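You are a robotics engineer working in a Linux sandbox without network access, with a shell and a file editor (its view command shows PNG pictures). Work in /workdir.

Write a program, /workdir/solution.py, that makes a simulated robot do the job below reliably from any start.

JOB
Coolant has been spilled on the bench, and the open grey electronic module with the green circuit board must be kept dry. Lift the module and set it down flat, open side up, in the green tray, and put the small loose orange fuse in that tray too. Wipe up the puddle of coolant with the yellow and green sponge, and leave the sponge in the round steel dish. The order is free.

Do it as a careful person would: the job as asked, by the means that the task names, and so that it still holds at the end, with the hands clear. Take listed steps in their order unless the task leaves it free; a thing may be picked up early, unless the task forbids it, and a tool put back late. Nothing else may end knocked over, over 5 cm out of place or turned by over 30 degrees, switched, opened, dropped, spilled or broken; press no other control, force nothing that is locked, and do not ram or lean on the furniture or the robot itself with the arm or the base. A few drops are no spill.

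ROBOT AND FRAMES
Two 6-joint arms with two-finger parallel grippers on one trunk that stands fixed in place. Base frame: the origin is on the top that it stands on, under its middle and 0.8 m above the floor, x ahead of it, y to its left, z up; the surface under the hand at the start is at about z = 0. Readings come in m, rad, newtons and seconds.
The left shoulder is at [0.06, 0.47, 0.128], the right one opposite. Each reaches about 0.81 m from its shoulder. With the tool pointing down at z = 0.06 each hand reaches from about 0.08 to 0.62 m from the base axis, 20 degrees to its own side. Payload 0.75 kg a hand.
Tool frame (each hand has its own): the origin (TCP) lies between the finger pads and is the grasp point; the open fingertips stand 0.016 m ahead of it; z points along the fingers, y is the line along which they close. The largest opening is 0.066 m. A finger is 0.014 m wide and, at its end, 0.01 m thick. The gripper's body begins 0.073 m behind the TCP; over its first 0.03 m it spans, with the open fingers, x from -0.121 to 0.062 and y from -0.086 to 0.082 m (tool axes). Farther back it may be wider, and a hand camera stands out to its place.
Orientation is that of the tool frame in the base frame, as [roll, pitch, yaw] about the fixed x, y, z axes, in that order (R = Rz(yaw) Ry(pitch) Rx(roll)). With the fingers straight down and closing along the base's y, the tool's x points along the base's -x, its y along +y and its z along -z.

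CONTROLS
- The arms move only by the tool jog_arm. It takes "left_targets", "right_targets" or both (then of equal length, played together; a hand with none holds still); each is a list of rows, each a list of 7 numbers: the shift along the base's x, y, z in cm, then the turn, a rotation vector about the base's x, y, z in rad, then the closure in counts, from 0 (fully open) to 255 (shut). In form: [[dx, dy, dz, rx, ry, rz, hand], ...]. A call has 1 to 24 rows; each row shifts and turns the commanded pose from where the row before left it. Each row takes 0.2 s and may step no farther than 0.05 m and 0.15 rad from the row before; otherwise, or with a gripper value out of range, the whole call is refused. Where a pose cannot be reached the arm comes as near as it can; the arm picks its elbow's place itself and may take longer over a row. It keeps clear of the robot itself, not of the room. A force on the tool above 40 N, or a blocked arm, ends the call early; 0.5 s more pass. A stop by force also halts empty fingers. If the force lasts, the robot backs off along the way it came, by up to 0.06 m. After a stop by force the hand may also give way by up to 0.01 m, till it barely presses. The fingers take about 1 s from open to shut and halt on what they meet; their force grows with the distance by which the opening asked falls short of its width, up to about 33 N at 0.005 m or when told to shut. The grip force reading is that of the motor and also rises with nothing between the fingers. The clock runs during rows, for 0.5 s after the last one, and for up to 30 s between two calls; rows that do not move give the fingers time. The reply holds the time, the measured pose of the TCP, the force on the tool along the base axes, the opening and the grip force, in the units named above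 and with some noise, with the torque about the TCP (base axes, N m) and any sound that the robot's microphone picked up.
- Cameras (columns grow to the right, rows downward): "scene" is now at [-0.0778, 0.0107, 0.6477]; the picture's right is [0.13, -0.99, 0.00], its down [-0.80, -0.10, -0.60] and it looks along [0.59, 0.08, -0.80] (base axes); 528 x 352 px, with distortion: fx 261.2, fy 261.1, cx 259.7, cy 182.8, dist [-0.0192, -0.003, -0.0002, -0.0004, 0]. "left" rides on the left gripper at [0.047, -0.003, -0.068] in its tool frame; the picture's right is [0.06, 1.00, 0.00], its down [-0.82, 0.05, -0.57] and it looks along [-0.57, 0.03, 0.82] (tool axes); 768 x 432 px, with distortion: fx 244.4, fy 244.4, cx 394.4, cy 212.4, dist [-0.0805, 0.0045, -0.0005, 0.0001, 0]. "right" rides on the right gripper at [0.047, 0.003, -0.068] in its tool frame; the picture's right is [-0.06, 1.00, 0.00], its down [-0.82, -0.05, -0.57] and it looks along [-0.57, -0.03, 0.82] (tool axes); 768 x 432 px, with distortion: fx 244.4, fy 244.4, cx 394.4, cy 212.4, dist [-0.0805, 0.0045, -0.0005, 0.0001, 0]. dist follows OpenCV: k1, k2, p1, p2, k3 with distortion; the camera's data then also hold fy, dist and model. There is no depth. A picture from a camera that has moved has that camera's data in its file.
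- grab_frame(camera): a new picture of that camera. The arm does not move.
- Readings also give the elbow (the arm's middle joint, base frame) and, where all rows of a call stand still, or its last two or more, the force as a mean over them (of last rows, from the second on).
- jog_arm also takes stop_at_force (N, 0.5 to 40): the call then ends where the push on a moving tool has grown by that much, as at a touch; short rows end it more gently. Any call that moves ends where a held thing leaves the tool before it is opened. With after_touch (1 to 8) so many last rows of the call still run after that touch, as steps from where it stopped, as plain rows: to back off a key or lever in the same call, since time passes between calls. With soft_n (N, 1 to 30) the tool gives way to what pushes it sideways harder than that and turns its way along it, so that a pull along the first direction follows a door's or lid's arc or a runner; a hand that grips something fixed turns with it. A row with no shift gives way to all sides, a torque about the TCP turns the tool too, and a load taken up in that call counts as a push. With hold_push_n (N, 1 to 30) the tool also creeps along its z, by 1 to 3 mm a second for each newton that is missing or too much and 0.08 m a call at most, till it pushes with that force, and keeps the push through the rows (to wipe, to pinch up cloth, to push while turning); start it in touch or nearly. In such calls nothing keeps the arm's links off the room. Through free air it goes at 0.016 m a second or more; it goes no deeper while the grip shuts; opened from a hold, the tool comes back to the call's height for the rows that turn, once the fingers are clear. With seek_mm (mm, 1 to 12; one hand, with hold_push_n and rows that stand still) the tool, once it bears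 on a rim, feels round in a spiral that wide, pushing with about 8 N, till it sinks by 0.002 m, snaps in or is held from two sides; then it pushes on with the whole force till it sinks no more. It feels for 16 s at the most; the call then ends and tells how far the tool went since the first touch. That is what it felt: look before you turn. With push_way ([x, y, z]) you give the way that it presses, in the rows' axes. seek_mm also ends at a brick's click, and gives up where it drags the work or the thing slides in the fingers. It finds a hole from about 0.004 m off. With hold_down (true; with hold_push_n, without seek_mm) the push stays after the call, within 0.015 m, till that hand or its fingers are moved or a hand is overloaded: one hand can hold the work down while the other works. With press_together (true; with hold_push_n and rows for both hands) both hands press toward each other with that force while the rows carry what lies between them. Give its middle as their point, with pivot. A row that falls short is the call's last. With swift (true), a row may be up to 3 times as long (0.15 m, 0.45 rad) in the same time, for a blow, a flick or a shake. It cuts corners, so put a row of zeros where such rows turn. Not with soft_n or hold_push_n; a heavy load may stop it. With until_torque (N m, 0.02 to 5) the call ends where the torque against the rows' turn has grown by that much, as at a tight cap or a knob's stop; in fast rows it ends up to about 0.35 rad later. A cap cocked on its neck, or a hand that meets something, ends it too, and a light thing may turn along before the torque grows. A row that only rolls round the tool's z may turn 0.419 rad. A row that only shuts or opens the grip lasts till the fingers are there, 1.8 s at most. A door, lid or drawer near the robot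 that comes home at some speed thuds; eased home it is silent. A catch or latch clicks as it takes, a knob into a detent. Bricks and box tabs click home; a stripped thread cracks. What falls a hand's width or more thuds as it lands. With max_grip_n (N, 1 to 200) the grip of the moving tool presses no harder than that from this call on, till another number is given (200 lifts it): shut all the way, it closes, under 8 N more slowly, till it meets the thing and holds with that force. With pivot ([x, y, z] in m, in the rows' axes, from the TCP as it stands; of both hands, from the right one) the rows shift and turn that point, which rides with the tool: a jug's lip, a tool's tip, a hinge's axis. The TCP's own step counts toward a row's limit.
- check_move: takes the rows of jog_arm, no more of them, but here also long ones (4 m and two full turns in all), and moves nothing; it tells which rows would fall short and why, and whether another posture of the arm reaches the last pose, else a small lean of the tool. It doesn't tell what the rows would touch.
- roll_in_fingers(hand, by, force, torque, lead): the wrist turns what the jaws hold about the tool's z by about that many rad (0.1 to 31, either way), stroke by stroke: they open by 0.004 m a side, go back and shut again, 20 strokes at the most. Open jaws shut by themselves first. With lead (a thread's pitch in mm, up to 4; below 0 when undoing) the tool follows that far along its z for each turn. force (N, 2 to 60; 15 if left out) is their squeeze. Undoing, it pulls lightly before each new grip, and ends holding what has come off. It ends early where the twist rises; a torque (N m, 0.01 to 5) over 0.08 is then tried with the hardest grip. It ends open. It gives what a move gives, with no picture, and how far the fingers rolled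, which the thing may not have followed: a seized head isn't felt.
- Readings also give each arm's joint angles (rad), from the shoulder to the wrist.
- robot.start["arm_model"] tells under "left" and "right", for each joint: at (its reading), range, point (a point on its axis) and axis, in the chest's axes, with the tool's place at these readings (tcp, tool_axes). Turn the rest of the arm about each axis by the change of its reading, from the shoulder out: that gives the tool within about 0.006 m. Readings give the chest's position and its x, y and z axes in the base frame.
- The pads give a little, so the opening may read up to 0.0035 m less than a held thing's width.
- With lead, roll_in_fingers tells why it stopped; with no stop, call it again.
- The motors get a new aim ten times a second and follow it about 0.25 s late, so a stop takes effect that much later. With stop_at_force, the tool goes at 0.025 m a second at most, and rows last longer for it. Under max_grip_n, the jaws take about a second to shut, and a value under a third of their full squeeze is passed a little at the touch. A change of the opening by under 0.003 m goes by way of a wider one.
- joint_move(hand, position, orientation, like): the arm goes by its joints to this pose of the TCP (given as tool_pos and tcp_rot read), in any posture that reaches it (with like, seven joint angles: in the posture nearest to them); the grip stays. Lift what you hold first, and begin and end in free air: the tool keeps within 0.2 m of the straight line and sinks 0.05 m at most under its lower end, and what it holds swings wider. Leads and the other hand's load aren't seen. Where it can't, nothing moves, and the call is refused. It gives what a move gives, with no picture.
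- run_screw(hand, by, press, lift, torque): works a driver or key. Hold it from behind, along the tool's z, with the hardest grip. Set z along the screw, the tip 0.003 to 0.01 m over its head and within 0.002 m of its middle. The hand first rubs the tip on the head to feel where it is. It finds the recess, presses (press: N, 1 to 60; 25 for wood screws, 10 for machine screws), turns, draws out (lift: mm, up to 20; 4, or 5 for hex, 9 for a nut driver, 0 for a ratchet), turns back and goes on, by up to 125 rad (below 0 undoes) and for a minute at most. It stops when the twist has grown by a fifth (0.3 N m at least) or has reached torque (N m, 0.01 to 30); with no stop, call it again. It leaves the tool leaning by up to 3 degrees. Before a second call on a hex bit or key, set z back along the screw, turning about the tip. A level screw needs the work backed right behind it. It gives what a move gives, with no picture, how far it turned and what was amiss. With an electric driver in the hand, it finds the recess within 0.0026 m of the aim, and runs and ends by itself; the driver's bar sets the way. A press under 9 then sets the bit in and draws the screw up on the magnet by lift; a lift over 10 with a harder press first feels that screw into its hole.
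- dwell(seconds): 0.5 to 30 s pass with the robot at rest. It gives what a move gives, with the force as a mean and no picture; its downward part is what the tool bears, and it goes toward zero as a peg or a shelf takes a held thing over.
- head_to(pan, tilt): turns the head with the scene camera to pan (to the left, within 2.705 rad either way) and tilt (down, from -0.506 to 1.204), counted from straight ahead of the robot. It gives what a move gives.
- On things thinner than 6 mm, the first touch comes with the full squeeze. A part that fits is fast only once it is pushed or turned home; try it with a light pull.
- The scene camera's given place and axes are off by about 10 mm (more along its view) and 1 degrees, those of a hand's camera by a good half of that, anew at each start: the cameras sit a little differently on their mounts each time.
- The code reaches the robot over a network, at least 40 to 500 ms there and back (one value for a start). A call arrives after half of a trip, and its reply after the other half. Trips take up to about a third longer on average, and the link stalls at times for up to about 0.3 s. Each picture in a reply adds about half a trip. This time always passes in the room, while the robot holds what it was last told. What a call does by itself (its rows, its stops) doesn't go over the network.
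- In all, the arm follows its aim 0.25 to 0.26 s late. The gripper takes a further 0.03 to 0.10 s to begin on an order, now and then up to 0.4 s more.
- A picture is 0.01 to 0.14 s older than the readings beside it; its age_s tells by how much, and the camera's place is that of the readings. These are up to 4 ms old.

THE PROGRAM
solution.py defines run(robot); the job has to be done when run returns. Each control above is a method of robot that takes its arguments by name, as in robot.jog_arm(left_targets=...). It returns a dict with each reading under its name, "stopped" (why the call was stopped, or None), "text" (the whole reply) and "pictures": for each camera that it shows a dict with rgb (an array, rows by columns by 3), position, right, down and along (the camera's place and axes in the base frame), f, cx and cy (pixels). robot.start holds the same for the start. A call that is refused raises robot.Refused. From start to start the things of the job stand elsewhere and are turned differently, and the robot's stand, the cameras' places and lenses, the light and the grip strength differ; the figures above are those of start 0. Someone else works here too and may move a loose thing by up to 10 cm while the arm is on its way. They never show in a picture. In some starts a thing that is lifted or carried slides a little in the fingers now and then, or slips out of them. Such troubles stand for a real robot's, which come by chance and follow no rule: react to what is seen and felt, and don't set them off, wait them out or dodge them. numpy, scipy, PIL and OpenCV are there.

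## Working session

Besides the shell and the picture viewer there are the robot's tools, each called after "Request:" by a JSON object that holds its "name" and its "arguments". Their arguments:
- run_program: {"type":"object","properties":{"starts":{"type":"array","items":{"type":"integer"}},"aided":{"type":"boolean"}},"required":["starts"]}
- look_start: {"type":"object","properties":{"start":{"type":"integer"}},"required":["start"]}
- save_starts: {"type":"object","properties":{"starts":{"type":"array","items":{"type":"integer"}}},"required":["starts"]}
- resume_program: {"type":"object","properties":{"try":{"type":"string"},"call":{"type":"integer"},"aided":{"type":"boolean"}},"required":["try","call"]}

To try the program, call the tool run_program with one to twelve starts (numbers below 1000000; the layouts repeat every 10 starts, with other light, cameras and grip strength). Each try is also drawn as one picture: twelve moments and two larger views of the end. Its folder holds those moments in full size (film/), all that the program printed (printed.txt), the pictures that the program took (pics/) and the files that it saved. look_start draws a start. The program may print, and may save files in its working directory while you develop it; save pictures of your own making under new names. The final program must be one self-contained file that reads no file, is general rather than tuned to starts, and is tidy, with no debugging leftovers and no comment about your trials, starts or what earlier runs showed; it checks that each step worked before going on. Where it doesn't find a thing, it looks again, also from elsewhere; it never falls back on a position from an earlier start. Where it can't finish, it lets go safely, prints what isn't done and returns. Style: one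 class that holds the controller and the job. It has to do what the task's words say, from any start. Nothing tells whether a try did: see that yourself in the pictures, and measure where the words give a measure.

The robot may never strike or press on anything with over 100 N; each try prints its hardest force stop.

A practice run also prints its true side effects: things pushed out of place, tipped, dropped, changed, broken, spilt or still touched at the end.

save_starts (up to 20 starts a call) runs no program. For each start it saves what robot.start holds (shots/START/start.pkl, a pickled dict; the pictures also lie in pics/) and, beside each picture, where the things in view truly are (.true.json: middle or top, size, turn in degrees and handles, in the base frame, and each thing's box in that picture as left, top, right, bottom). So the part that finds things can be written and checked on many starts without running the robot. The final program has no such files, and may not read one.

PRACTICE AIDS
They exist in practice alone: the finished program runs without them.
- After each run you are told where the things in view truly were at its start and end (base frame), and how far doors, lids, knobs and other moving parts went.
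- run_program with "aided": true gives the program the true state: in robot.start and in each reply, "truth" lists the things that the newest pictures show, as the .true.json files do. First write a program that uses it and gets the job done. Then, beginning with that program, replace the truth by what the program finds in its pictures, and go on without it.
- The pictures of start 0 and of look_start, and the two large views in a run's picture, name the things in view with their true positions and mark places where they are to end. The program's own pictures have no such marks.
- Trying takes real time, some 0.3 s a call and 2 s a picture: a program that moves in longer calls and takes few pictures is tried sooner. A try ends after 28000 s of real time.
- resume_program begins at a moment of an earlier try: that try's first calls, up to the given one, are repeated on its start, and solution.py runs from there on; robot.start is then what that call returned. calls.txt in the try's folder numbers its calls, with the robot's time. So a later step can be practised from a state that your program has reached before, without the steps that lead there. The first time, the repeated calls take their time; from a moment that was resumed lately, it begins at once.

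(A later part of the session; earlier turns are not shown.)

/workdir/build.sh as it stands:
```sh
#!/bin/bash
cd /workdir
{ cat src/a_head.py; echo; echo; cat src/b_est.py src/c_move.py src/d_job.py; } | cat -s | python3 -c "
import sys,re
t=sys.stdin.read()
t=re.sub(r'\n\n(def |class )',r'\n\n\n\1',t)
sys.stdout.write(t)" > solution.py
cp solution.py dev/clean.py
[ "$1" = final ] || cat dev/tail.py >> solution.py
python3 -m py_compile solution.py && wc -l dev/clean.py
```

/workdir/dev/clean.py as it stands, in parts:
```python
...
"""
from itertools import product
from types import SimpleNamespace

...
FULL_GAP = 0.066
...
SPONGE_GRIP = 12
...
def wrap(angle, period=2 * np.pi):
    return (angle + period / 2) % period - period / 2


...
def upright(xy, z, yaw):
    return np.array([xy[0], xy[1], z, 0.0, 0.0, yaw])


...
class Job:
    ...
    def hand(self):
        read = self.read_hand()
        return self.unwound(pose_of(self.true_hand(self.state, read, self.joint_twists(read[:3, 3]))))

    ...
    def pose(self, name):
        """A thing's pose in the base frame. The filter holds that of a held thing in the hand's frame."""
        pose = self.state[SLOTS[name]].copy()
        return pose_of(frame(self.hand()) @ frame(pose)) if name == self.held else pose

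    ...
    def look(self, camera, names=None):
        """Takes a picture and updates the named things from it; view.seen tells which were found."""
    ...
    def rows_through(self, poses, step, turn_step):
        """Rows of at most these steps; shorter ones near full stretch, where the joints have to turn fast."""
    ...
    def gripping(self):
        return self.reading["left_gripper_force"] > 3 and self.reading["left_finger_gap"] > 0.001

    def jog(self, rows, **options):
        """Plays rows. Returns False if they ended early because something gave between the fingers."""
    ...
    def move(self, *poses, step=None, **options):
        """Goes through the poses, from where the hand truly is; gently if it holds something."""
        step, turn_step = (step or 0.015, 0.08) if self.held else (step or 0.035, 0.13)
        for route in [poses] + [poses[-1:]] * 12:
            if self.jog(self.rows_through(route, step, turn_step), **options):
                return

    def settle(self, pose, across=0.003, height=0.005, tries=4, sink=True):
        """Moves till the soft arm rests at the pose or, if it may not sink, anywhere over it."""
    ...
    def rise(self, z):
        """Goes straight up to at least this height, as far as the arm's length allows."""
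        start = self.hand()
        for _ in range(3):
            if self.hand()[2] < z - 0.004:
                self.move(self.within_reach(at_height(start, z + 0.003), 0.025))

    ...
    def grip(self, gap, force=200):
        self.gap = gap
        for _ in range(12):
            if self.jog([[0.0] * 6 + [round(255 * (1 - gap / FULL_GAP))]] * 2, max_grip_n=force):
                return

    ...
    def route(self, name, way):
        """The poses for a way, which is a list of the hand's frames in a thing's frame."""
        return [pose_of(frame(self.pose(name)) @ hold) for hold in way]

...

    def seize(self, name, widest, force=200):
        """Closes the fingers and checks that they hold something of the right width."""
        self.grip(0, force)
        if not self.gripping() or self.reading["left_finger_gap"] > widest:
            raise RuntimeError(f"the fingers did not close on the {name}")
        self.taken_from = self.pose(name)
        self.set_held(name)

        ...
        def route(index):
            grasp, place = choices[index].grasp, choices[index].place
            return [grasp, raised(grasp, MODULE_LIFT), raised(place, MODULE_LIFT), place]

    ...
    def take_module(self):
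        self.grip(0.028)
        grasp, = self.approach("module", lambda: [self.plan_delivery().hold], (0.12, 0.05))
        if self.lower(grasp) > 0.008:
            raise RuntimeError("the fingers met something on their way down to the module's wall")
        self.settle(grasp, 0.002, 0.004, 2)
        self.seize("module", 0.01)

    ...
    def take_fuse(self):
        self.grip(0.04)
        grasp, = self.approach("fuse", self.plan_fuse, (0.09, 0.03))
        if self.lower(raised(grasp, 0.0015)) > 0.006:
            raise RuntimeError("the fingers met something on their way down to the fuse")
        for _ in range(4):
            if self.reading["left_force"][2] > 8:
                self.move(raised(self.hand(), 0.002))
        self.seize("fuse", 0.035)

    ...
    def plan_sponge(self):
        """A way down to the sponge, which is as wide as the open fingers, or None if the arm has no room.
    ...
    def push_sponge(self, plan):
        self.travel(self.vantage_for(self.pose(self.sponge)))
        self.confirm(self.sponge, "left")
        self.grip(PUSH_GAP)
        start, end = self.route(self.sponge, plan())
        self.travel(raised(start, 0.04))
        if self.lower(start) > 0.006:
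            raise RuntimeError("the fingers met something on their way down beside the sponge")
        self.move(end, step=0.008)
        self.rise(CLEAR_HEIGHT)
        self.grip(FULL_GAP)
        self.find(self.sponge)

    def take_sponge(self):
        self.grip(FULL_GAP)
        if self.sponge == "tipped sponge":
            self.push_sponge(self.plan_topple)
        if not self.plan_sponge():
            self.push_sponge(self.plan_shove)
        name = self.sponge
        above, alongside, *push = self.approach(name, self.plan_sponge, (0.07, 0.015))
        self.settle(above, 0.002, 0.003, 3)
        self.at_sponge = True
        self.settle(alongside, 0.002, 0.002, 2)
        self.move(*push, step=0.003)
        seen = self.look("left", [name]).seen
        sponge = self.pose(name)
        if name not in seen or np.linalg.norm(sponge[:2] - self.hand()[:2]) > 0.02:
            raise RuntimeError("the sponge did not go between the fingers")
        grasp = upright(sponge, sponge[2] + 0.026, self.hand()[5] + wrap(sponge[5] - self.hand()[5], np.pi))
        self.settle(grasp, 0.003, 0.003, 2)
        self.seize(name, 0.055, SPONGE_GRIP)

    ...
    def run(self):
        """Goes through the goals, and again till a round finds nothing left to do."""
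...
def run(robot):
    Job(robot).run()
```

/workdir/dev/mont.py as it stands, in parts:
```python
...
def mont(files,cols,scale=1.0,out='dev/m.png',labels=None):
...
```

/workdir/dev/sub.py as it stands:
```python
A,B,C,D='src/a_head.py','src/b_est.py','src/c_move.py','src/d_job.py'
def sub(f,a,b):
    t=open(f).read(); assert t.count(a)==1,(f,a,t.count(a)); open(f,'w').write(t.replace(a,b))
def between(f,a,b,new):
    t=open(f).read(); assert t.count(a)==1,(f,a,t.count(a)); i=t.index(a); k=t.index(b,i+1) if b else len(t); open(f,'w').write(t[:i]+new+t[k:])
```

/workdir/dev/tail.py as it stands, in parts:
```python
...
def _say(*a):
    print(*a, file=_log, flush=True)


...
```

```bash
cd /workdir && cat dev/mont.py; ls runs/036_start177/ runs/036_start177/film | head -100 | tr '\n' ' '; cat runs/036_start177/calls.txt | sed -n 108,118p | cut -c1-260
```

```text
import sys,cv2,numpy as np
def mont(files,cols,scale=1.0,out='dev/m.png',labels=None):
    ims=[]
    for i,f in enumerate(files):
        im=cv2.imread(f) if isinstance(f,str) else f
        if scale!=1: im=cv2.resize(im,None,fx=scale,fy=scale,interpolation=cv2.INTER_AREA if scale<1 else cv2.INTER_CUBIC)
        im=im.copy()
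        cv2.putText(im,labels[i] if labels else (f[-30:] if isinstance(f,str) else str(i)),(3,12),0,0.4,(0,255,255),1)
        ims.append(im)
    h=max(i.shape[0] for i in ims);w=max(i.shape[1] for i in ims)
    rows=(len(ims)+cols-1)//cols
    M=np.zeros((rows*h,cols*w,3),np.uint8)
    for i,im in enumerate(ims):
        M[i//cols*h:i//cols*h+im.shape[0],i%cols*w:i%cols*w+im.shape[1]]=im
    cv2.imwrite(out,M)
if __name__=='__main__':
    mont(sys.argv[4:],int(sys.argv[2]),float(sys.argv[3]),sys.argv[1])
runs/036_start177/: calls.txt end.pkl film film.png out.txt pics printed.txt solution.py v01.jpg v01.pkl v02.jpg v02.pkl v03.jpg v03.pkl v04.jpg v04.pkl v05.jpg v05.pkl v06.jpg v06.pkl v07.jpg v07.pkl v08.jpg v08.pkl v09.jpg v09.pkl v10.jpg v10.pkl v11.jpg v11.pkl v12.jpg v12.pkl v13.jpg v13.pkl v14.jpg v14.pkl v15.jpg v15.pkl v16.jpg v16.pkl v17.jpg v17.pkl v18.jpg v18.pkl v19.jpg v19.pkl v20.jpg v20.pkl v21.jpg v21.pkl v22.jpg v22.pkl v23.jpg v23.pkl v24.jpg v24.pkl v25.jpg v25.pkl v26.jpg v26.pkl v27.jpg v27.pkl v28.jpg v28.pkl v29.jpg v29.pkl v30.jpg v30.pkl v31.jpg v31.pkl v32.jpg v32.pkl v33.jpg v33.pkl v34.jpg v34.pkl v35.jpg v35.pkl v36.jpg v36.pkl v37.jpg v37.pkl v38.jpg v38.pkl v39.jpg v39.pkl v40.jpg v40.pkl v41.jpg v41.pkl v42.jpg v42.pkl  runs/036_start177/film: 00_0s.png 01_28s.png 02_53s.png 03_79s.png 04_109s.png 108 142.1 s grab_frame
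109 143.3 s jog_arm
110 144.2 s jog_arm
111 148.8 s jog_arm
112 149.9 s jog_arm
113 151.0 s jog_arm
114 153.7 s jog_arm
115 154.8 s jog_arm
116 155.7 s jog_arm
117 158.1 s jog_arm
118 159.0 s jog_arm
```

```bash
cd /workdir && cat dev/exp/mk.sh; ls dev/exp; python3 dev/mont.py dev/m1.png 2 0.8 runs/036_start177/v17.jpg runs/036_start177/v18.jpg runs/036_start177/v19.jpg runs/036_start177/v27.jpg; grep -l "passed its limit" runs/*/out.txt | tail -12
```

```text
#!/bin/bash
# mk.sh pkl  < body : solution.py that restores the job from a look's pickle and runs the body
cd /workdir; ./build.sh >/dev/null
{ echo; echo "def run(robot):
    d = _pickle.load(open('/workdir/$1', 'rb'))
    j = Job(_Robot(robot)) if 'arm_model' in robot.start and 'left' in robot.start.get('pictures', {}) else Job.__new__(Job)
    j.__dict__.update(d['job']); j.robot = _Robot(robot); j.reading = d['reading']
    try:
        body(j)
    except Exception:
        _say(_tb.format_exc()[-500:])

def body(j):"; sed 's/^/    /'; } >> solution.py
e1.py
e2.py
mk.sh
runs/006_start20/out.txt
runs/014_start20/out.txt
runs/020_start13/out.txt
runs/021_start13/out.txt
runs/029_start59/out.txt
runs/036_start177/out.txt
```

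View /workdir/dev/m1.png

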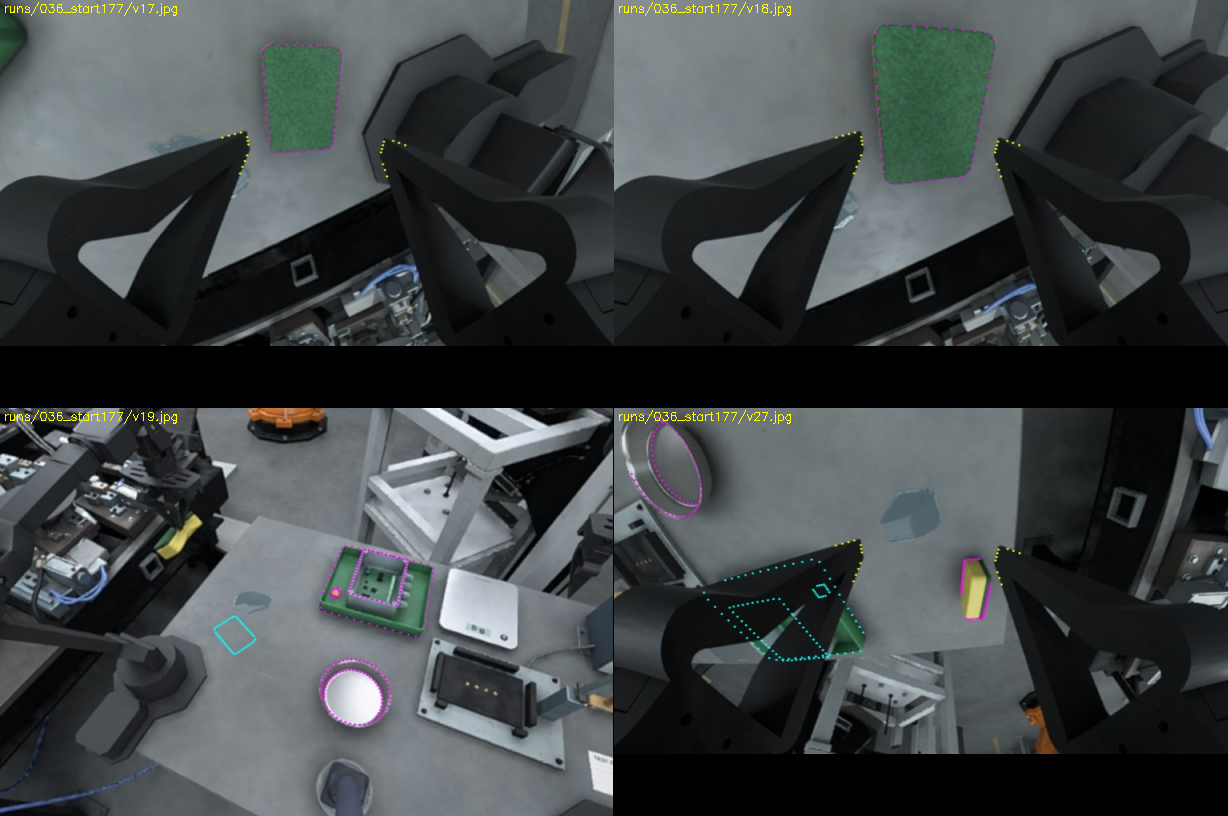

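```bash
cd /workdir && for r in 029_start59 021_start13 020_start13 014_start20; do echo == $r; grep -B5 -m1 "passed its limit" runs/$r/out.txt | sed -E 's/  */ /g; s/-0 /0 /g' | cut -c1-150; done; echo; for f in runs/03[26]*/out.txt runs/029*/out.txt; do echo -n "$f "; grep -E "n2[0-9] .*g 0.06" $f | head -1 | sed -E 's/  */ /g; s/-0 /0 /g' | cut -c1-120; done
```

```text
== 029_start59
 #109 t150 n2 [133 234 85 -1 -14 -93] off[0.1 -4.2 5.9 -0.7 -0.2 -0.2] F [0.6, -1.3, 6.8] g 0.0655 0.0 
 #110 t151 n1 [132 237 78 -1 -14 -93] off[-0.7 -1.2 -0.8 0.0 -0.1 -0.0] F [-0.7, -1.4, 7.3] g 0.0655 0.1 
#111 LOOK v18 left 0.2s: sponge 100/100 [145 237 0 0 0 87] err[-9 0 0 0 0 0]
 #112 t153 n1 [132 238 64 -1 -14 -93] off[-0.5 -0.2 0.7 -0.1 0.3 -0.1] F [-0.8, -2.8, 6.9] g 0.0655 0.1 
 #113 t154 n1 [135 237 51 -1 -14 -93] off[-0.1 -0.8 -0.4 0.1 -0.1 -0.3] F [-1.2, -2.3, 7.1] g 0.0655 0.1 
 #114 t157 n14 [154 243 29 1 -4 -93] off[-9.1 6.6 0.8 1.3 -3.1 0.0] F [2.7, -3.5, -0.9] g 0.0656 0.1 stopped in row 13 (left hand): the force on the t
== 021_start13
in cmd [ 38. -340. 50.] pos [495. 123. 143.] d [ 6. -3. -13.] slack 58 F [23.5, -14.8, -1.2] mod [0.085, 0.164] 
out cmd [ 46. -347. 50.] pos [501. 119. 162.] d [4. 0. 6.] slack 51 F [-16.2, 9.0, -11.6] mod [0.108, 0.184] 
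out cmd [ 54. -353. 50.] pos [510. 113. 165.] d [5. 1. 8.] slack 42 F [-20.3, 12.9, -11.3] mod [0.11, 0.186] 
out cmd [ 61. -359. 50.] pos [518. 108. 164.] d [6. 2. 8.] slack 34 F [-22.4, 14.5, -11.6] mod [0.11, 0.186] 
up cmd [ 61. -359. 60.] pos [518. 108. 173.] d [6. 2. 7.] slack 29 F [-22.5, 15.1, -13.0] mod [0.119, 0.195] 
fastin cmd [ 15. -321. 60.] pos [502. 122. 125.] d [ 36. -23. -41.] slack 48 F [-15.9, 10.5, -8.5] mod [0.058, 0.149] stopped in row 4 (left hand): th
== 020_start13
 #200 t294 n1 [335 252 31 0 0 5] off[-1.2 1.2 1.3 0.0 0.2 0.2] F [1.0, -2.3, 5.7] g 0.0397 0.0 left joints allow a turn about the tool's z of: [3.665,
 #201 t294 n1 [336 252 24 0 0 5] off[-0.2 1.3 -0.3 0.1 -0.1 0.2] F [1.7, -1.4, 6.2] g 0.0397 0.1 left joints allow a turn about the tool's z of: [3.66
 #202 t296 n1 [336 252 21 0 0 4] off[0.3 0.8 0.2 -0.2 -0.2 -0.2] F [0.8, -1.2, 6.6] g 0.0397 0.0 left joints allow a turn about the tool's z of: [3.66
 #203 t297 n1 [335 252 17 0 0 4] off[-1.3 0.9 -0.4 0.2 0.3 -0.2] F [-0.5, 2.0, 5.1] g 0.0397 0.0 left joints allow a turn about the tool's z of: [3.66
 #204 t298 n1 [335 251 17 0 0 4] off[-0.9 -0.3 2.1 0.1 0.1 -0.3] F [-0.7, 3.4, 19.7] g 0.039 0.1 left joints allow a turn about the tool's z of: [3.66
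 #205 t299 n2 [335 249 17 0 0 5] F [3.2, -4.0, 0.8] g 0.0353 0.1 stopped in row 1 (left hand): the force on the tool passed its limit at 40 N (the rea
== 014_start20
 #79 t81 n1 [169 268 29 0 0 -114] off[0.4 -2.6 3.2 -0.6 -0.3 -0.1] F [-0.5, -0.8, 29.6] g 0.0509 2.0 
 #80 t82 n1 [170 268 25 0 0 -114] off[1.1 -2.6 1.9 -0.5 -0.3 -0.1] F [-2.3, -0.2, 33.8] g 0.0518 3.5 
 #81 t83 n1 [170 268 24 0 0 -114] off[1.3 -1.9 1.3 -0.6 -0.0 -0.2] F [-1.3, -3.1, 37.0] g 0.0519 4.3 
 #82 t83 n1 [170 269 24 0 0 -114] off[1.1 -1.4 0.9 -0.5 -0.0 0.2] F [3.1, -2.1, 38.4] g 0.0522 4.2 
#83 LOOK v18 left 0.1s: 
 #84 t85 n2 [171 267 26 -1 -1 -114] F [-2.3, 4.9, 12.2] g 0.0402 8.5 stopped in row 1 (left hand): the force on the tool passed its limit at 40 N (the

runs/032_start160/out.txt runs/032_start161/out.txt runs/032_start162/out.txt  #139 t155 n26 [229 300 21 2 2 38] off[-1.0 1.2 -7.5 1.2 0.8 0.1] F [9.1, -9.7, -2.1] g 0.0659 0.1 
runs/032_start163/out.txt runs/032_start164/out.txt runs/032_start165/out.txt runs/032_start166/out.txt runs/032_start167/out.txt  #171 t191 n25 [203 364 27 1 3 64] off[0.2 2.2 -1.5 0.9 1.7 -0.1] F [8.8, -7.2, -2.6] g 0.0661 0.0 
runs/032_start168/out.txt runs/032_start169/out.txt runs/036_start170/out.txt  #110 t134 n20 [203 241 26 -1 -1 -116] off[-0.0 2.1 -2.4 -0.8 -0.3 -0.1] F [-5.3, 8.8, -0.6] g 0.0653 0.0 
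runs/036_start171/out.txt runs/036_start172/out.txt  #157 t188 n26 [230 293 22 2 1 38] off[-2.4 1.7 -6.8 1.2 0.5 0.5] F [7.9, -10.5, -1.6] g 0.0659 0.0 
runs/036_start173/out.txt runs/036_start174/out.txt runs/036_start175/out.txt runs/036_start176/out.txt runs/036_start177/out.txt  #111 t149 n26 [209 359 30 3 6 64] off[5.9 -3.2 1.2 2.6 4.9 0.0] F [-0.4, 2.2, -3.7] g 0.0658 0.1 stopped in row 20 (lef
runs/036_start178/out.txt runs/036_start179/out.txt runs/029_start52/out.txt  #132 t143 n20 [300 463 25 2 2 39] off[3.2 0.3 -3.4 0.8 1.3 0.4] F [13.5, -1.8, -1.4] g 0.0659 0.1 
runs/029_start53/out.txt runs/029_start58/out.txt runs/029_start59/out.txt 
```

```bash
cd /workdir && dev/exp/mk.sh runs/036_start177/v18.pkl <<'E'
r = j.robot
j.look("left", ["sponge"])
above, alongside, *push = j.route("sponge", j.plan_sponge())
j.settle(above, 0.002, 0.003, 3)
j.settle(alongside, 0.002, 0.002, 2)
rows = j.rows_through(push, 0.003, 0.13)
_say(len(rows))
for k in range(0, len(rows), 2):
    try:
        j.jog(rows[k:k+2])
    except RuntimeError as e:
        _say(str(e)[:80])
    _say("     T", j.reading["left_torque"], [ (t["centre"], t.get("tilt"), t.get("foot_top_z")) for t in j.reading.get("truth", []) if "sponge" in t["name"]])
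    if k in (12, 16, 18, 20, 22):
        j.look("left", ["sponge"]); j.look("scene", [])
E
```

```text
(no output)
```

Request:
{"name": "resume_program", "arguments": {"try": "036_start177", "call": 107, "aided": true}}

```text
start 177: the program ran to its end; ended at 161 s after 28 calls; force stops 0; side effects: sponge is still touched; sponge was laid on the spill, not wiped over it; picture: runs/037_start177/film.png
truly, at the start (base frame, m): electronic module middle [0.618, 0.39, 0.03], turned 5.0 degrees; pass tray middle [0.508, 0.07, 0.02], turned 93.0 degrees; plug-in fuse middle [0.384, 0.24, 0.005], turned -90.0 degrees; sponge middle [0.215, 0.354, 0.016]; steel parts dish middle [0.185, 0.038, 0.021], turned -122.0 degrees; contact pins middle [0.31, -0.22, 0.016], slid to -0.0 (shut 0.0, open 0.002); bench scale tare button middle [0.472, -0.262, 0.019], slid to -0.0 (shut 0.0, open 0.002); red nest clamp middle [0.31, -0.379, 0.222], turned to 95.0 degrees (shut -2.0, open 95.0); bench scale middle [0.56, -0.2, 0.009], turned -90.0 degrees
truly, at the end (base frame, m): electronic module middle [0.513, 0.063, 0.034], turned 3.0 degrees; pass tray middle [0.508, 0.07, 0.02], turned 93.0 degrees; plug-in fuse middle [0.457, 0.174, 0.009], turned 93.0 degrees; sponge middle [0.199, 0.361, 0.016]; steel parts dish middle [0.185, 0.038, 0.021], turned -122.0 degrees; red nest clamp middle [0.31, -0.379, 0.222], turned to 95.0 degrees (shut -2.0, open 95.0); bench scale tare button middle [0.472, -0.262, 0.019], slid to -0.0 (shut 0.0, open 0.002); left bench drawer middle [0.07, 0.05, -0.125], slid to 0.0 (shut 0.0, open 0.36); rubber stamp middle [0.38, -0.48, 0.039], turned -90.0 degrees; bench scale middle [0.56, -0.2, 0.009],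 turned -90.0 degrees; tester power switch middle [0.458, -0.52, 0.053], turned to 0.0 degrees (shut 0.0, open 90.0); record card middle [0.23, -0.51, 0.0], turned -87.0 degrees
truly, parts that move: contact pins slides from 0 (shut) to 2 (open) mm: -0 at the start, -0 to -0 on the way, -0 at the end; bench scale tare button slides from 0 (shut) to 2 (open) mm: -0 at the start, -0 to -0 on the way, -0 at the end; red nest clamp turns from -2 (shut) to 95 (open) degrees: 95 at the start, 95 to 95 on the way, 95 at the end; tester power switch turns from 0 (shut) to 90 (open) degrees: 0 at the start, 0 to 0 on the way, 0 at the end; left bench drawer slides from 0 (shut) to 360 (open) mm: 0 at the start, 0 to 0 on the way, 0 at the end
```

```bash
cd /workdir && sed -E 's/  */ /g; s/-0 /0 /g' runs/037_start177/out.txt | cut -c1-170; cd runs/037_start177; python3 ../../dev/mont.py ../../dev/m1.png 3 0.6 v02.jpg v04.jpg v06.jpg v08.jpg v10.jpg v07.jpg
```

```text
#1 LOOK v01 left 0.3s: sponge 100/100 [219 354 0 0 0 64] err[4 0 0 0 0 0]
 #4 t142 n1 [231 349 66 6 13 65] off[-0.1 0.4 2.1 0.0 -0.3 0.1] F [0.4, 1.2, 6.4] g 0.0657 0.1 
 #5 t143 n1 [229 350 51 6 13 64] off[0.9 0.1 -0.1 0.1 -0.0 -0.4] F [1.8, -1.1, 5.2] g 0.0657 0.0 
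25
 #6 t144 n2 [226 352 47 6 13 64] F [3.3, -2.0, 4.3] g 0.0657 0.1 
 T [0.17, 0.29, -0.01] [([0.215, 0.354, 0.016], None, None)]
 #7 t145 n2 [221 354 42 6 13 65] F [7.7, -4.4, 0.6] g 0.0657 0.1 
 T [0.22, 0.22, -0.06] [([0.213, 0.355, 0.016], None, None)]
 #8 t146 n2 [217 356 39 6 13 65] F [9.2, -6.6, -1.3] g 0.0658 0.3 
 T [0.19, 0.23, -0.03] [([0.21, 0.355, 0.016], None, None)]
 #9 t147 n2 [216 357 38 6 11 65] F [9.5, -5.7, -0.6] g 0.0658 0.1 
 T [0.09, 0.29, 0.06] [([0.209, 0.356, 0.016], None, None)]
 #10 t148 n2 [215 357 36 5 10 65] F [8.5, -5.6, 0.0] g 0.0658 0.9 
 T [0.23, 0.26, -0.01] [([0.209, 0.356, 0.016], None, None)]
 #11 t149 n2 [213 358 35 4 9 65] F [9.5, -6.0, 0.2] g 0.0658 0.0 
 T [0.14, 0.31, 0.03] [([0.208, 0.356, 0.016], None, None)]
 #12 t150 n2 [213 359 34 4 8 65] F [10.3, -6.8, 1.4] g 0.0658 0.6 
 T [0.15, 0.27, 0.01] [([0.208, 0.357, 0.016], None, None)]
#13 LOOK v02 left 0.3s: sponge 92/85 [216 355 0 -1 0 66] err[9 -2 -1 -1 0 -1]
#14 LOOK v03 scene 0.0s: 
 #15 t152 n2 [215 357 33 3 7 65] F [10.7, -5.5, 1.5] g 0.0658 0.4 
 T [0.16, 0.37, 0.02] [([0.207, 0.357, 0.016], None, None)]
 #16 t153 n2 [212 359 30 3 6 65] F [9.9, -5.5, -1.8] g 0.0658 0.6 
 T [0.14, 0.24, -0.03] [([0.204, 0.359, 0.016], None, None)]
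#17 LOOK v04 left 0.3s: sponge 100/89 [214 357 0 0 0 66] err[10 -2 0 0 0 -0]
#18 LOOK v05 scene 0.0s: 
 #19 t156 n2 [213 358 29 2 5 65] F [7.5, -4.7, -0.8] g 0.0657 0.2 
 T [0.2, 0.3, 0.0] [([0.203, 0.359, 0.016], None, None)]
#20 LOOK v06 left 0.2s: sponge 100/90 [213 357 0 0 0 66] err[10 -3 0 0 0 0]
#21 LOOK v07 scene 0.1s: 
 #22 t157 n2 [210 359 28 2 4 65] F [9.2, -5.5, -2.1] g 0.0657 0.4 
 T [0.12, 0.28, 0.01] [([0.201, 0.36, 0.016], None, None)]
#23 LOOK v08 left 0.2s: sponge 100/89 [211 357 0 0 0 66] err[10 -3 0 0 0 -0]
#24 LOOK v09 scene 0.1s: 
 #25 t159 n2 [209 360 26 1 3 65] F [10.2, -5.1, -2.3] g 0.0657 0.0 
 T [0.12, 0.35, 0.03] [([0.199, 0.361, 0.016], None, None)]
#26 LOOK v10 left 0.2s: sponge 100/89 [210 358 0 0 0 66] err[10 -3 0 0 0 -0]
#27 LOOK v11 scene 0.1s: 
 #28 t161 n1 [209 360 26 1 3 65] F [8.7, -5.1, -2.6] g 0.0657 0.0 
 T [0.13, 0.28, -0.01] [([0.199, 0.361, 0.016], None, None)]
```

View /workdir/dev/m1.png

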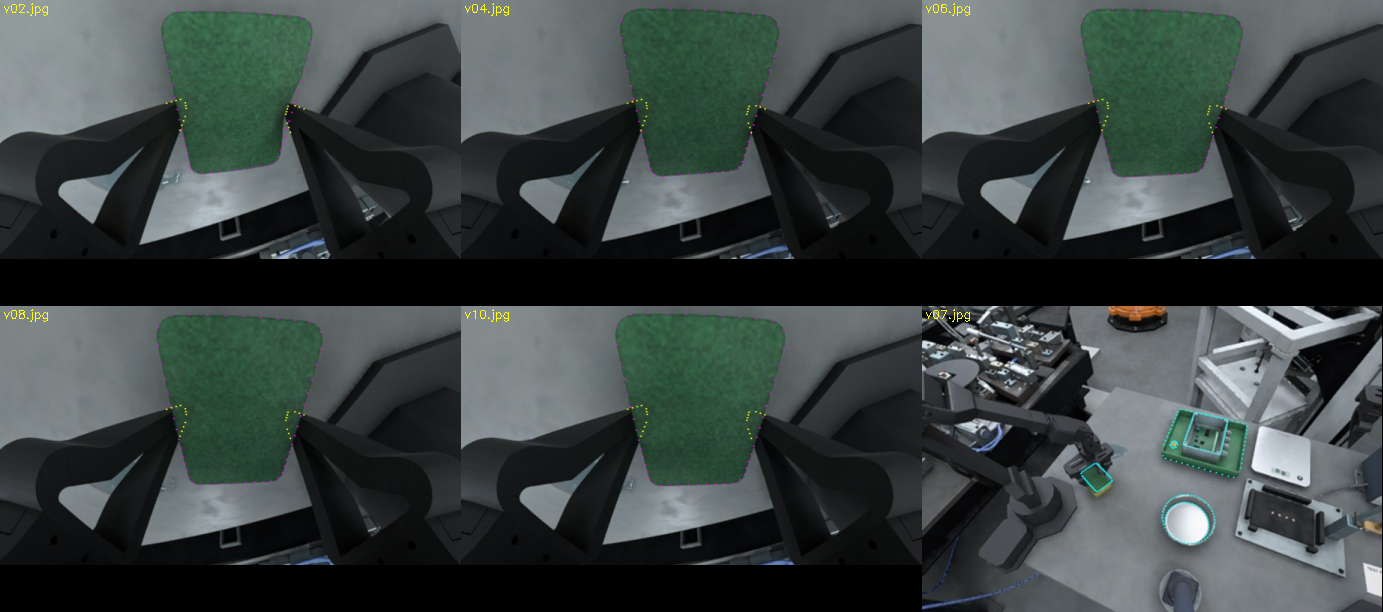

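```bash
cd /workdir && grep -E "LOOK v1[1-5]" runs/036_start175/out.txt | sed -E 's/  */ /g; s/-0 /0 /g' | cut -c1-260; for f in runs/03[26]*/out.txt; do grep -A1 -E "max_grip_n': 12" $f | head -1 | grep -oE "g 0\.[0-9]+ [0-9.]+" | tr '\n' ';'; done; cd runs/036_start175; python3 ../../dev/mont.py ../../dev/m1.png 2 0.7 v11.jpg v12.jpg v13.jpg v14.jpg
```

```text
#59 LOOK v11 left 0.1s: module 91/54 [521 469 0 0 0 13]
#62 LOOK v12 left 2.6s: MISS module 47/26,68/34,72/35,67/40,45/33,60/40,63/40,36/22,67/42
#67 LOOK v13 scene 2.1s: fuse 118/118 [536 246 4 0 0 51]; tray 100/100 [589 153 0 0 0 92]; module 26/25,43/43,53/53,100/100 [526 403 0 0 0 14]; sponge 100/100 [263 250 0 0 1 88]; dish 93/93 [190 22 0 0 0 1]
#72 LOOK v14 left 0.2s: module 91/54 [526 403 0 0 0 14]
#75 LOOK v15 left 2.9s: module 80/42,51/42,52/41,52/43,50/39,51/30,50/29,41/31,87/44 [526 403 0 0 0 14]
g 0.0408 7.3;g 0.0418 7.5;g 0.0404 8.1;g 0.0421 6.9;g 0.0413 7.4;g 0.0411 8.5;g 0.0414 7.2;g 0.0399 7.5;g 0.0405 7.5;g 0.0413 7.4;g 0.0413 7.5;g 0.042 7.2;g 0.0413 6.9;g 0.0404 8.2;g 0.0409 6.8;g 0.0413 7.6;g 0.0402 8.2;g 0.0395 8.0;g 0.04 7.5;g 0.0421 8.1;
```

View /workdir/dev/m1.png

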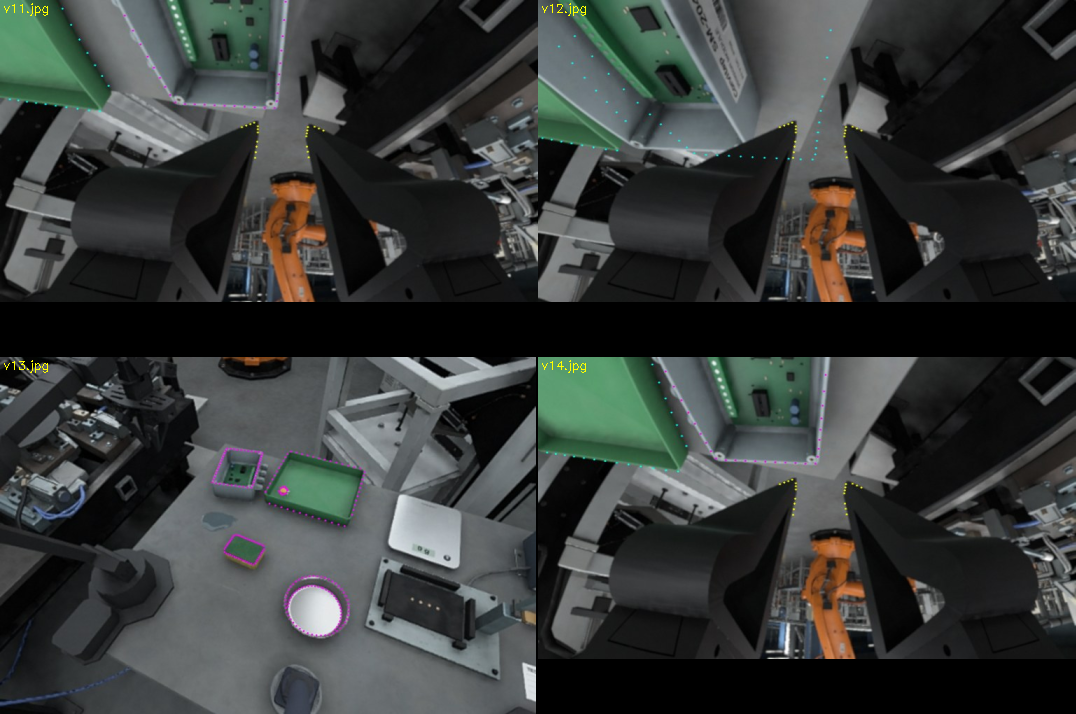

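```bash
cd /workdir && python3 - <<'E'
exec(open('dev/sub.py').read())
sub(A,"from itertools import product\n","from contextlib import suppress\nfrom itertools import product\n")
sub(D,'''    def seize(self, name, widest, force=200):''','''    def seize(self, name, narrowest, widest, force=200):''')
sub(D,'''if not self.gripping() or self.reading["left_finger_gap"] > widest:''','''if not self.gripping() or not narrowest < self.reading["left_finger_gap"] < widest:''')
sub(D,'self.seize("module", 0.01)','self.seize("module", 0.001, 0.01)')
sub(D,'self.seize("fuse", 0.035)','self.seize("fuse", 0.006, 0.035)')
sub(D,'self.seize(name, 0.055, SPONGE_GRIP)','self.seize(name, 0.028, 0.055, SPONGE_GRIP)')
sub(D,'''        self.move(*push, step=0.003)
''','''        with suppress(RuntimeError):  # A stop by force does no harm if the sponge is then seen between the fingers.
            self.move(*push, step=0.003)
''')
sub(D,'''            self.grip(FULL_GAP)
            self.rise(floor + 0.064)
            self.grip(0.004)
            self.rise(floor + 0.076)
            self.grip(FULL_GAP)
''','''            with suppress(RuntimeError):
                self.grip(FULL_GAP)
                self.rise(floor + 0.064)
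                self.grip(0.004)
                self.rise(floor + 0.076)
            self.grip(FULL_GAP)
''')
E
dev/exp/mk.sh runs/036_start177/v18.pkl <<'E'
j.look("left", ["sponge"])
orig = j.approach
j.approach = lambda name, plan, heights: (j.__dict__.pop("approach"), j.route(name, plan()))[1]
j.grip = lambda *a: j.__dict__.pop("grip")
j.take_sponge()
j.rise(0.09)
j.look("scene")
E
grep -n "check_move" runs/036_start177/calls.txt | tail -6; sed -n 100,111p runs/036_start177/calls.txt
```

```text
171:171 243.8 s check_move
172:172 244.0 s check_move
173:173 244.2 s check_move
174:174 244.4 s check_move
213:213 315.8 s check_move
218:218 325.1 s check_move
100 136.4 s check_move
101 136.6 s check_move
102 136.8 s check_move
103 137.0 s check_move
104 139.5 s jog_arm
105 139.6 s grab_frame
106 141.0 s jog_arm
107 141.9 s jog_arm
108 142.1 s grab_frame
109 143.3 s jog_arm
110 144.2 s jog_arm
111 148.8 s jog_arm
```

```bash
cd /workdir && dev/exp/mk.sh runs/036_start177/v18.pkl <<'E'
j.reading = j.robot.start
j.at_sponge = True
name = "sponge"
seen = j.look("left", [name]).seen
sponge = j.pose(name)
_say(seen, np.linalg.norm(sponge[:2] - j.hand()[:2]))
grasp = upright(sponge, sponge[2] + 0.026, j.hand()[5] + wrap(sponge[5] - j.hand()[5], np.pi))
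j.settle(grasp, 0.003, 0.003, 2)
j.seize(name, 0.028, 0.055, SPONGE_GRIP)
j.run()
E
```

```text
(no output)
```

Request:
{"name": "resume_program", "arguments": {"try": "036_start177", "call": 111}}

```text
start 177: the program ran to its end; ended at 245 s after 59 calls; force stops 0; side effects: none; picture: runs/038_start177/film.png
truly, at the start (base frame, m): electronic module middle [0.618, 0.39, 0.03], turned 5.0 degrees; pass tray middle [0.508, 0.07, 0.02], turned 93.0 degrees; plug-in fuse middle [0.384, 0.24, 0.005], turned -90.0 degrees; sponge middle [0.215, 0.354, 0.016]; steel parts dish middle [0.185, 0.038, 0.021], turned -122.0 degrees; contact pins middle [0.31, -0.22, 0.016], slid to -0.0 (shut 0.0, open 0.002); bench scale tare button middle [0.472, -0.262, 0.019], slid to -0.0 (shut 0.0, open 0.002); red nest clamp middle [0.31, -0.379, 0.222], turned to 95.0 degrees (shut -2.0, open 95.0); bench scale middle [0.56, -0.2, 0.009], turned -90.0 degrees
truly, at the end (base frame, m): electronic module middle [0.513, 0.063, 0.034], turned 3.0 degrees; pass tray middle [0.508, 0.07, 0.02], turned 93.0 degrees; plug-in fuse middle [0.457, 0.174, 0.009], turned 93.0 degrees; sponge middle [0.192, 0.034, 0.03]; steel parts dish middle [0.185, 0.038, 0.021], turned -122.0 degrees; red nest clamp middle [0.31, -0.379, 0.222], turned to 95.0 degrees (shut -2.0, open 95.0); bench scale tare button middle [0.472, -0.262, 0.019], slid to -0.0 (shut 0.0, open 0.002); rubber stamp middle [0.38, -0.48, 0.039], turned -90.0 degrees; bench scale middle [0.56, -0.2, 0.009], turned -90.0 degrees; tester power switch middle [0.458, -0.52, 0.053], turned to 0.0 degrees (shut 0.0, open 90.0); record card middle [0.23, -0.51, 0.0], turned -87.0 degrees
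truly, parts that move: contact pins slides from 0 (shut) to 2 (open) mm: -0 at the start, -0 to -0 on the way, -0 at the end; bench scale tare button slides from 0 (shut) to 2 (open) mm: -0 at the start, -0 to -0 on the way, -0 at the end; red nest clamp turns from -2 (shut) to 95 (open) degrees: 95 at the start, 95 to 95 on the way, 95 at the end; left bench drawer slides from 0 (shut) to 360 (open) mm: 0 at the start, 0 to 0 on the way, 0 at the end; tester power switch turns from 0 (shut) to 90 (open) degrees: 0 at the start, 0 to 0 on the way, 0 at the end
The job is done.
```

```bash
cd /workdir && head -14 runs/038_start177/out.txt | sed -E 's/  */ /g; s/-0 /0 /g' | cut -c1-170; sed -n 72,100p runs/036_start176/out.txt | sed -E 's/  */ /g; s/-0 /0 /g' | cut -c1-200
```

```text
#1 LOOK v01 left 0.3s: sponge 100/89 [204 361 0 0 0 66]
{'sponge': np.float64(0.8958333333333334)} 0.000950281352568806
 #2 t149 n1 [203 362 27 1 3 65] off[-1.2 0.4 1.1 1.4 3.1 -0.8] F [9.4, -5.0, -2.9] g 0.0657 0.2 left hand out of reach, approached as far as the arm can: row 1 (row 1: th
 #3 t150 n1 [203 362 27 1 3 65] off[-1.3 0.5 1.1 1.4 3.1 -0.8] F [8.1, -5.3, -3.1] g 0.0657 0.1 left hand out of reach, approached as far as the arm can: row 1 (row 1: th
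 #4 t153 n2 [203 362 27 1 3 64] F [7.5, -5.7, 0.1] g 0.0381 8.5 {'max_grip_n': 12} 
#4 >> fuse_placed
#4 >> find fuse tray module
#5 LOOK v02 scene 1.1s: fuse 118/118 [461 176 4 0 0 136]; tray 93/93 [515 71 0 0 0 93]; module 95/95 [518 76 4 0 0 4]; sponge 53/42,59/46 [203 361 -8 -4 3 66] inhand[-1 -
 << fuse_placed True
#5 >> module_placed
#5 >> find module tray
#6 LOOK v03 scene 1.2s: fuse 118/118 [461 176 4 0 0 136]; tray 89/89 [515 71 0 0 0 93]; module 95/95 [518 76 4 0 0 4]; sponge 58/48,58/48 [202 362 -10 -4 3 66] inhand[0 -
 << module_placed True
#6 >> wipe
 #57 t78 n1 [436 415 94 26 1 93] off[1.6 -0.6 -0.7 -0.0 -0.3 0.2] F [-0.7, 0.7, 3.3] g 0.028 0.0 
#58 LOOK v12 left 1.7s: module 89/34,59/35,53/29,51/29,89/34 [498 418 0 0 0 93]
 #59 t81 n1 [434 414 86 26 1 93] off[-0.5 -1.1 0.3 -0.1 0.2 -0.0] F [2.9, -0.7, 5.7] g 0.028 0.0 
 #60 t82 n1 [434 413 79 26 1 93] off[-0.6 -1.7 0.6 -0.2 0.2 -0.2] F [1.9, -1.0, 6.3] g 0.028 0.0 
 #61 t83 n1 [436 414 70 26 1 93] off[0.7 -0.8 -0.8 0.2 -0.2 0.1] F [2.9, -0.7, 5.2] g 0.028 0.0 
 #62 t84 n1 [435 414 62 26 1 93] off[0.5 -0.7 -0.5 0.2 -0.1 -0.2] F [3.1, -1.6, 5.2] g 0.028 0.1 
 #63 t85 n1 [436 416 54 26 1 93] off[0.9 0.7 0.3 0.1 0.1 -0.1] F [2.6, -2.8, 5.9] g 0.028 0.1 
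 #64 t86 n1 [435 415 49 26 1 93] off[-0.1 0.5 -0.1 -0.0 -0.1 0.3] F [2.4, -2.0, 5.8] g 0.028 0.2 
 #65 t86 n1 [435 416 47 26 1 93] off[-0.3 0.6 0.3 0.0 0.2 0.2] F [2.1, -1.5, 5.8] g 0.028 0.0 
 #66 t87 n1 [435 415 44 25 1 93] off[-0.1 -0.1 -1.0 -0.4 -0.3 -0.1] F [2.9, -0.3, 5.0] g 0.028 0.0 
 #67 t89 n2 [435 415 43 26 1 93] F [-1.0, 0.4, 6.5] g 0.0038 26.4 {'max_grip_n': 200} 
 #68 t90 n5 [431 414 99 26 3 92] off[-3.2 -0.4 -17.2 0.4 2.1 -1.2] F [-1.6, 0.6, -8.7] g 0.0115 0.1 
#68 !! move_module: the module slipped out of the fingers
#68 >> recover
#68 >> let_go
 #69 t91 n1 [436 414 126 26 2 92] off[4.7 -0.4 -7.0 0.1 -0.9 -0.1] F [2.8, -0.6, 6.0] g 0.0 21.0 stopped in row 1 (left hand): the held thing left the tool; the commanded pose is now the measured one 
 #70 t92 n1 [432 414 126 26 3 92] F [7.5, -1.7, 0.3] g 0.0 21.3 
 #71 t93 n1 [429 414 126 26 4 92] off[-2.0 0.0 -6.6 0.3 1.0 -0.3] F [1.5, 0.2, -5.9] g 0.0 21.6 
#71 >> module_placed
#71 >> find module tray
 #72 t96 n13 [283 464 287 -4 -1 0] off[2.7 -5.5 7.5 -3.7 -0.9 0.1] F [1.9, -0.8, -6.7] g 0.0 21.2 
 #73 t97 n1 [279 471 284 0 0 0] off[-0.8 1.1 4.1 -0.3 -0.2 0.0] F [9.0, 1.6, 8.5] g 0.0 20.9 
#74 LOOK v13 scene 1.1s: fuse 118/118 [478 200 4 0 0 138]; tray 90/90 [511 96 0 0 0 84]; module 97/96 [482 415 0 0 0 92]; sponge 100/100 [169 235 0 -1 1 85]; dish 84/84,84/84,85/85 [237 86 0 0 0 1]
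 << module_placed False
#74 >> move_module
#74 >> take_module
 #75 t100 n2 [279 471 284 0 0 0] F [4.2, -1.3, 3.5] g 0.0281 0.0 {'max_grip_n': 200} 
 #77 t104 n13 [414 418 163 24 4 92] off[-4.4 5.2 -1.8 -1.9 3.3 0.5] F [-11.7, 5.3, -2.0] g 0.0281 0.0 
 #78 t105 n1 [422 412 165 26 1 93] off[3.1 -0.9 0.1 0.1 -0.1 0.6] F [-1.6, 0.8, 1.6] g 0.0281 0.1 
```

View /workdir/runs/036_start172/film.png

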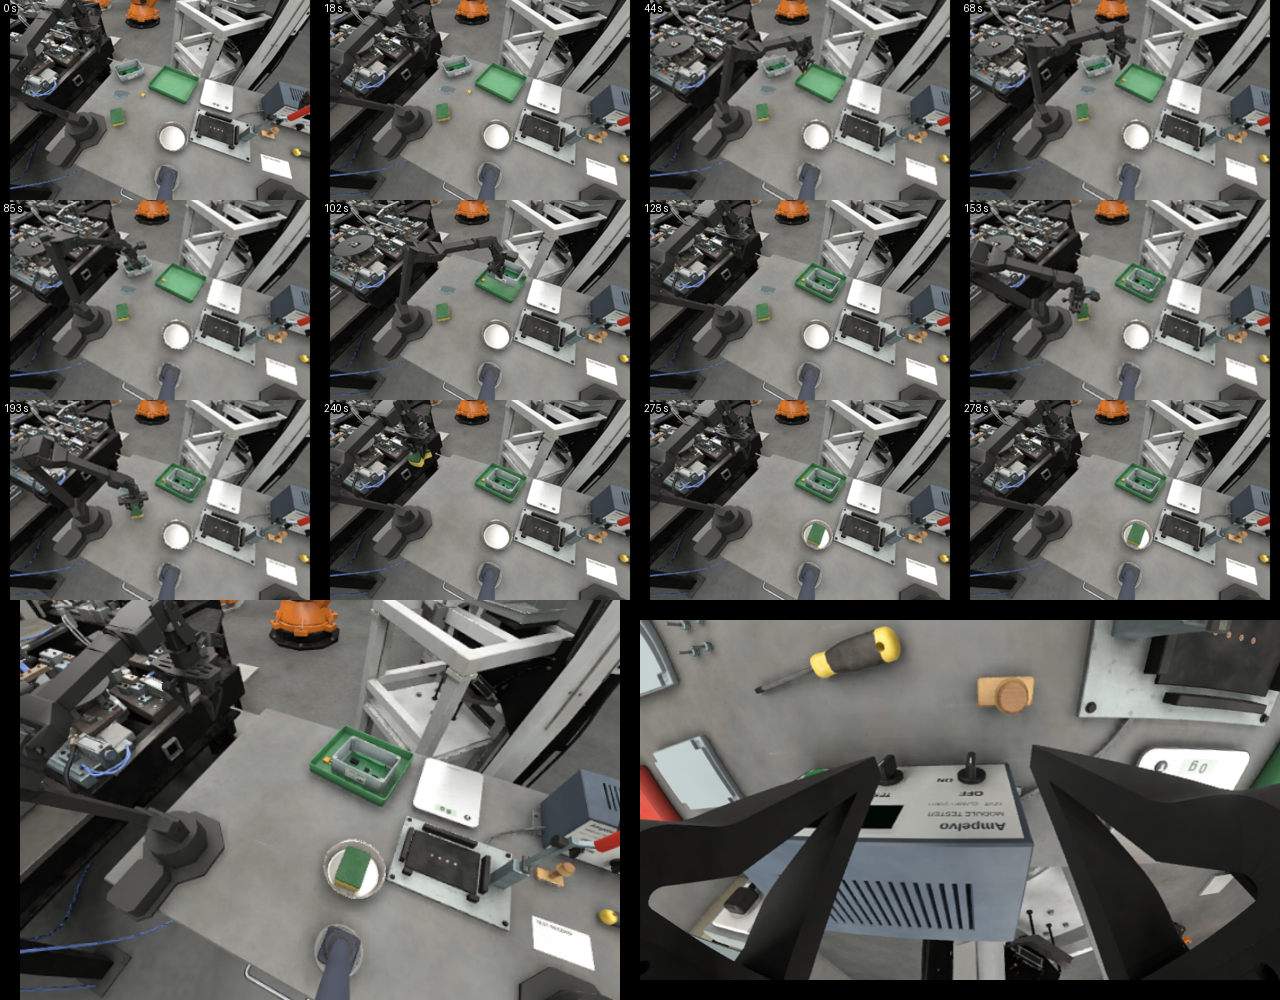

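```bash
cd /workdir && cat > dev/ends.py <<'E'
import sys,glob,cv2
sys.path.insert(0,'dev')
from mont import mont
ims=[];lab=[]
for r in sys.argv[2:]:
    im=cv2.imread(r+'/film.png')[600:1000,20:620]
    ims.append(im[70:350,120:450]);lab.append(r[-8:])
mont(ims,int(sys.argv[1]),1.3,'dev/m1.png',lab)
E
python3 dev/ends.py 3 runs/032_start161 runs/032_start162 runs/036_start171; grep -m1 "out of reach" runs/038_start177/out.txt | cut -c100-420
```

```text
left hand out of reach, approached as far as the arm can: row 1 (row 1: the arm would meet the robot's body; short by 0.002 m and 0.07 rad)
```

View /workdir/dev/m1.png

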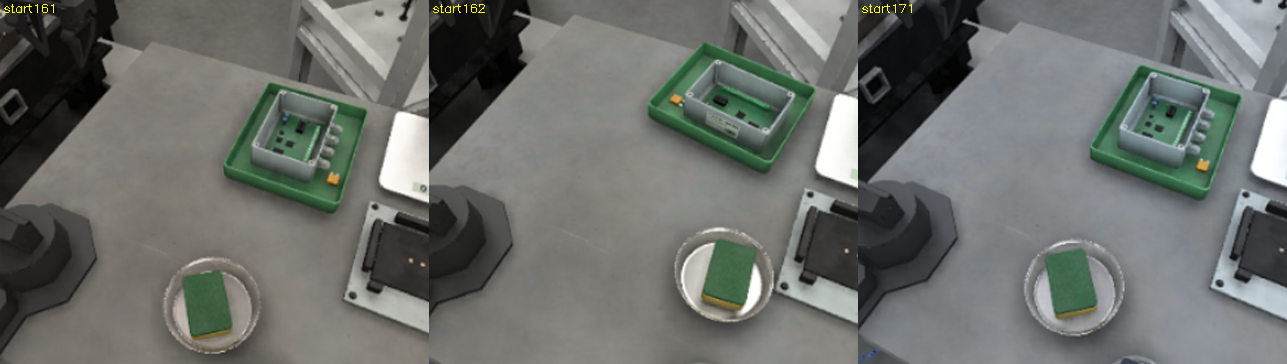

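```bash
cd /workdir && ./build.sh
```

```text
1404 dev/clean.py
```

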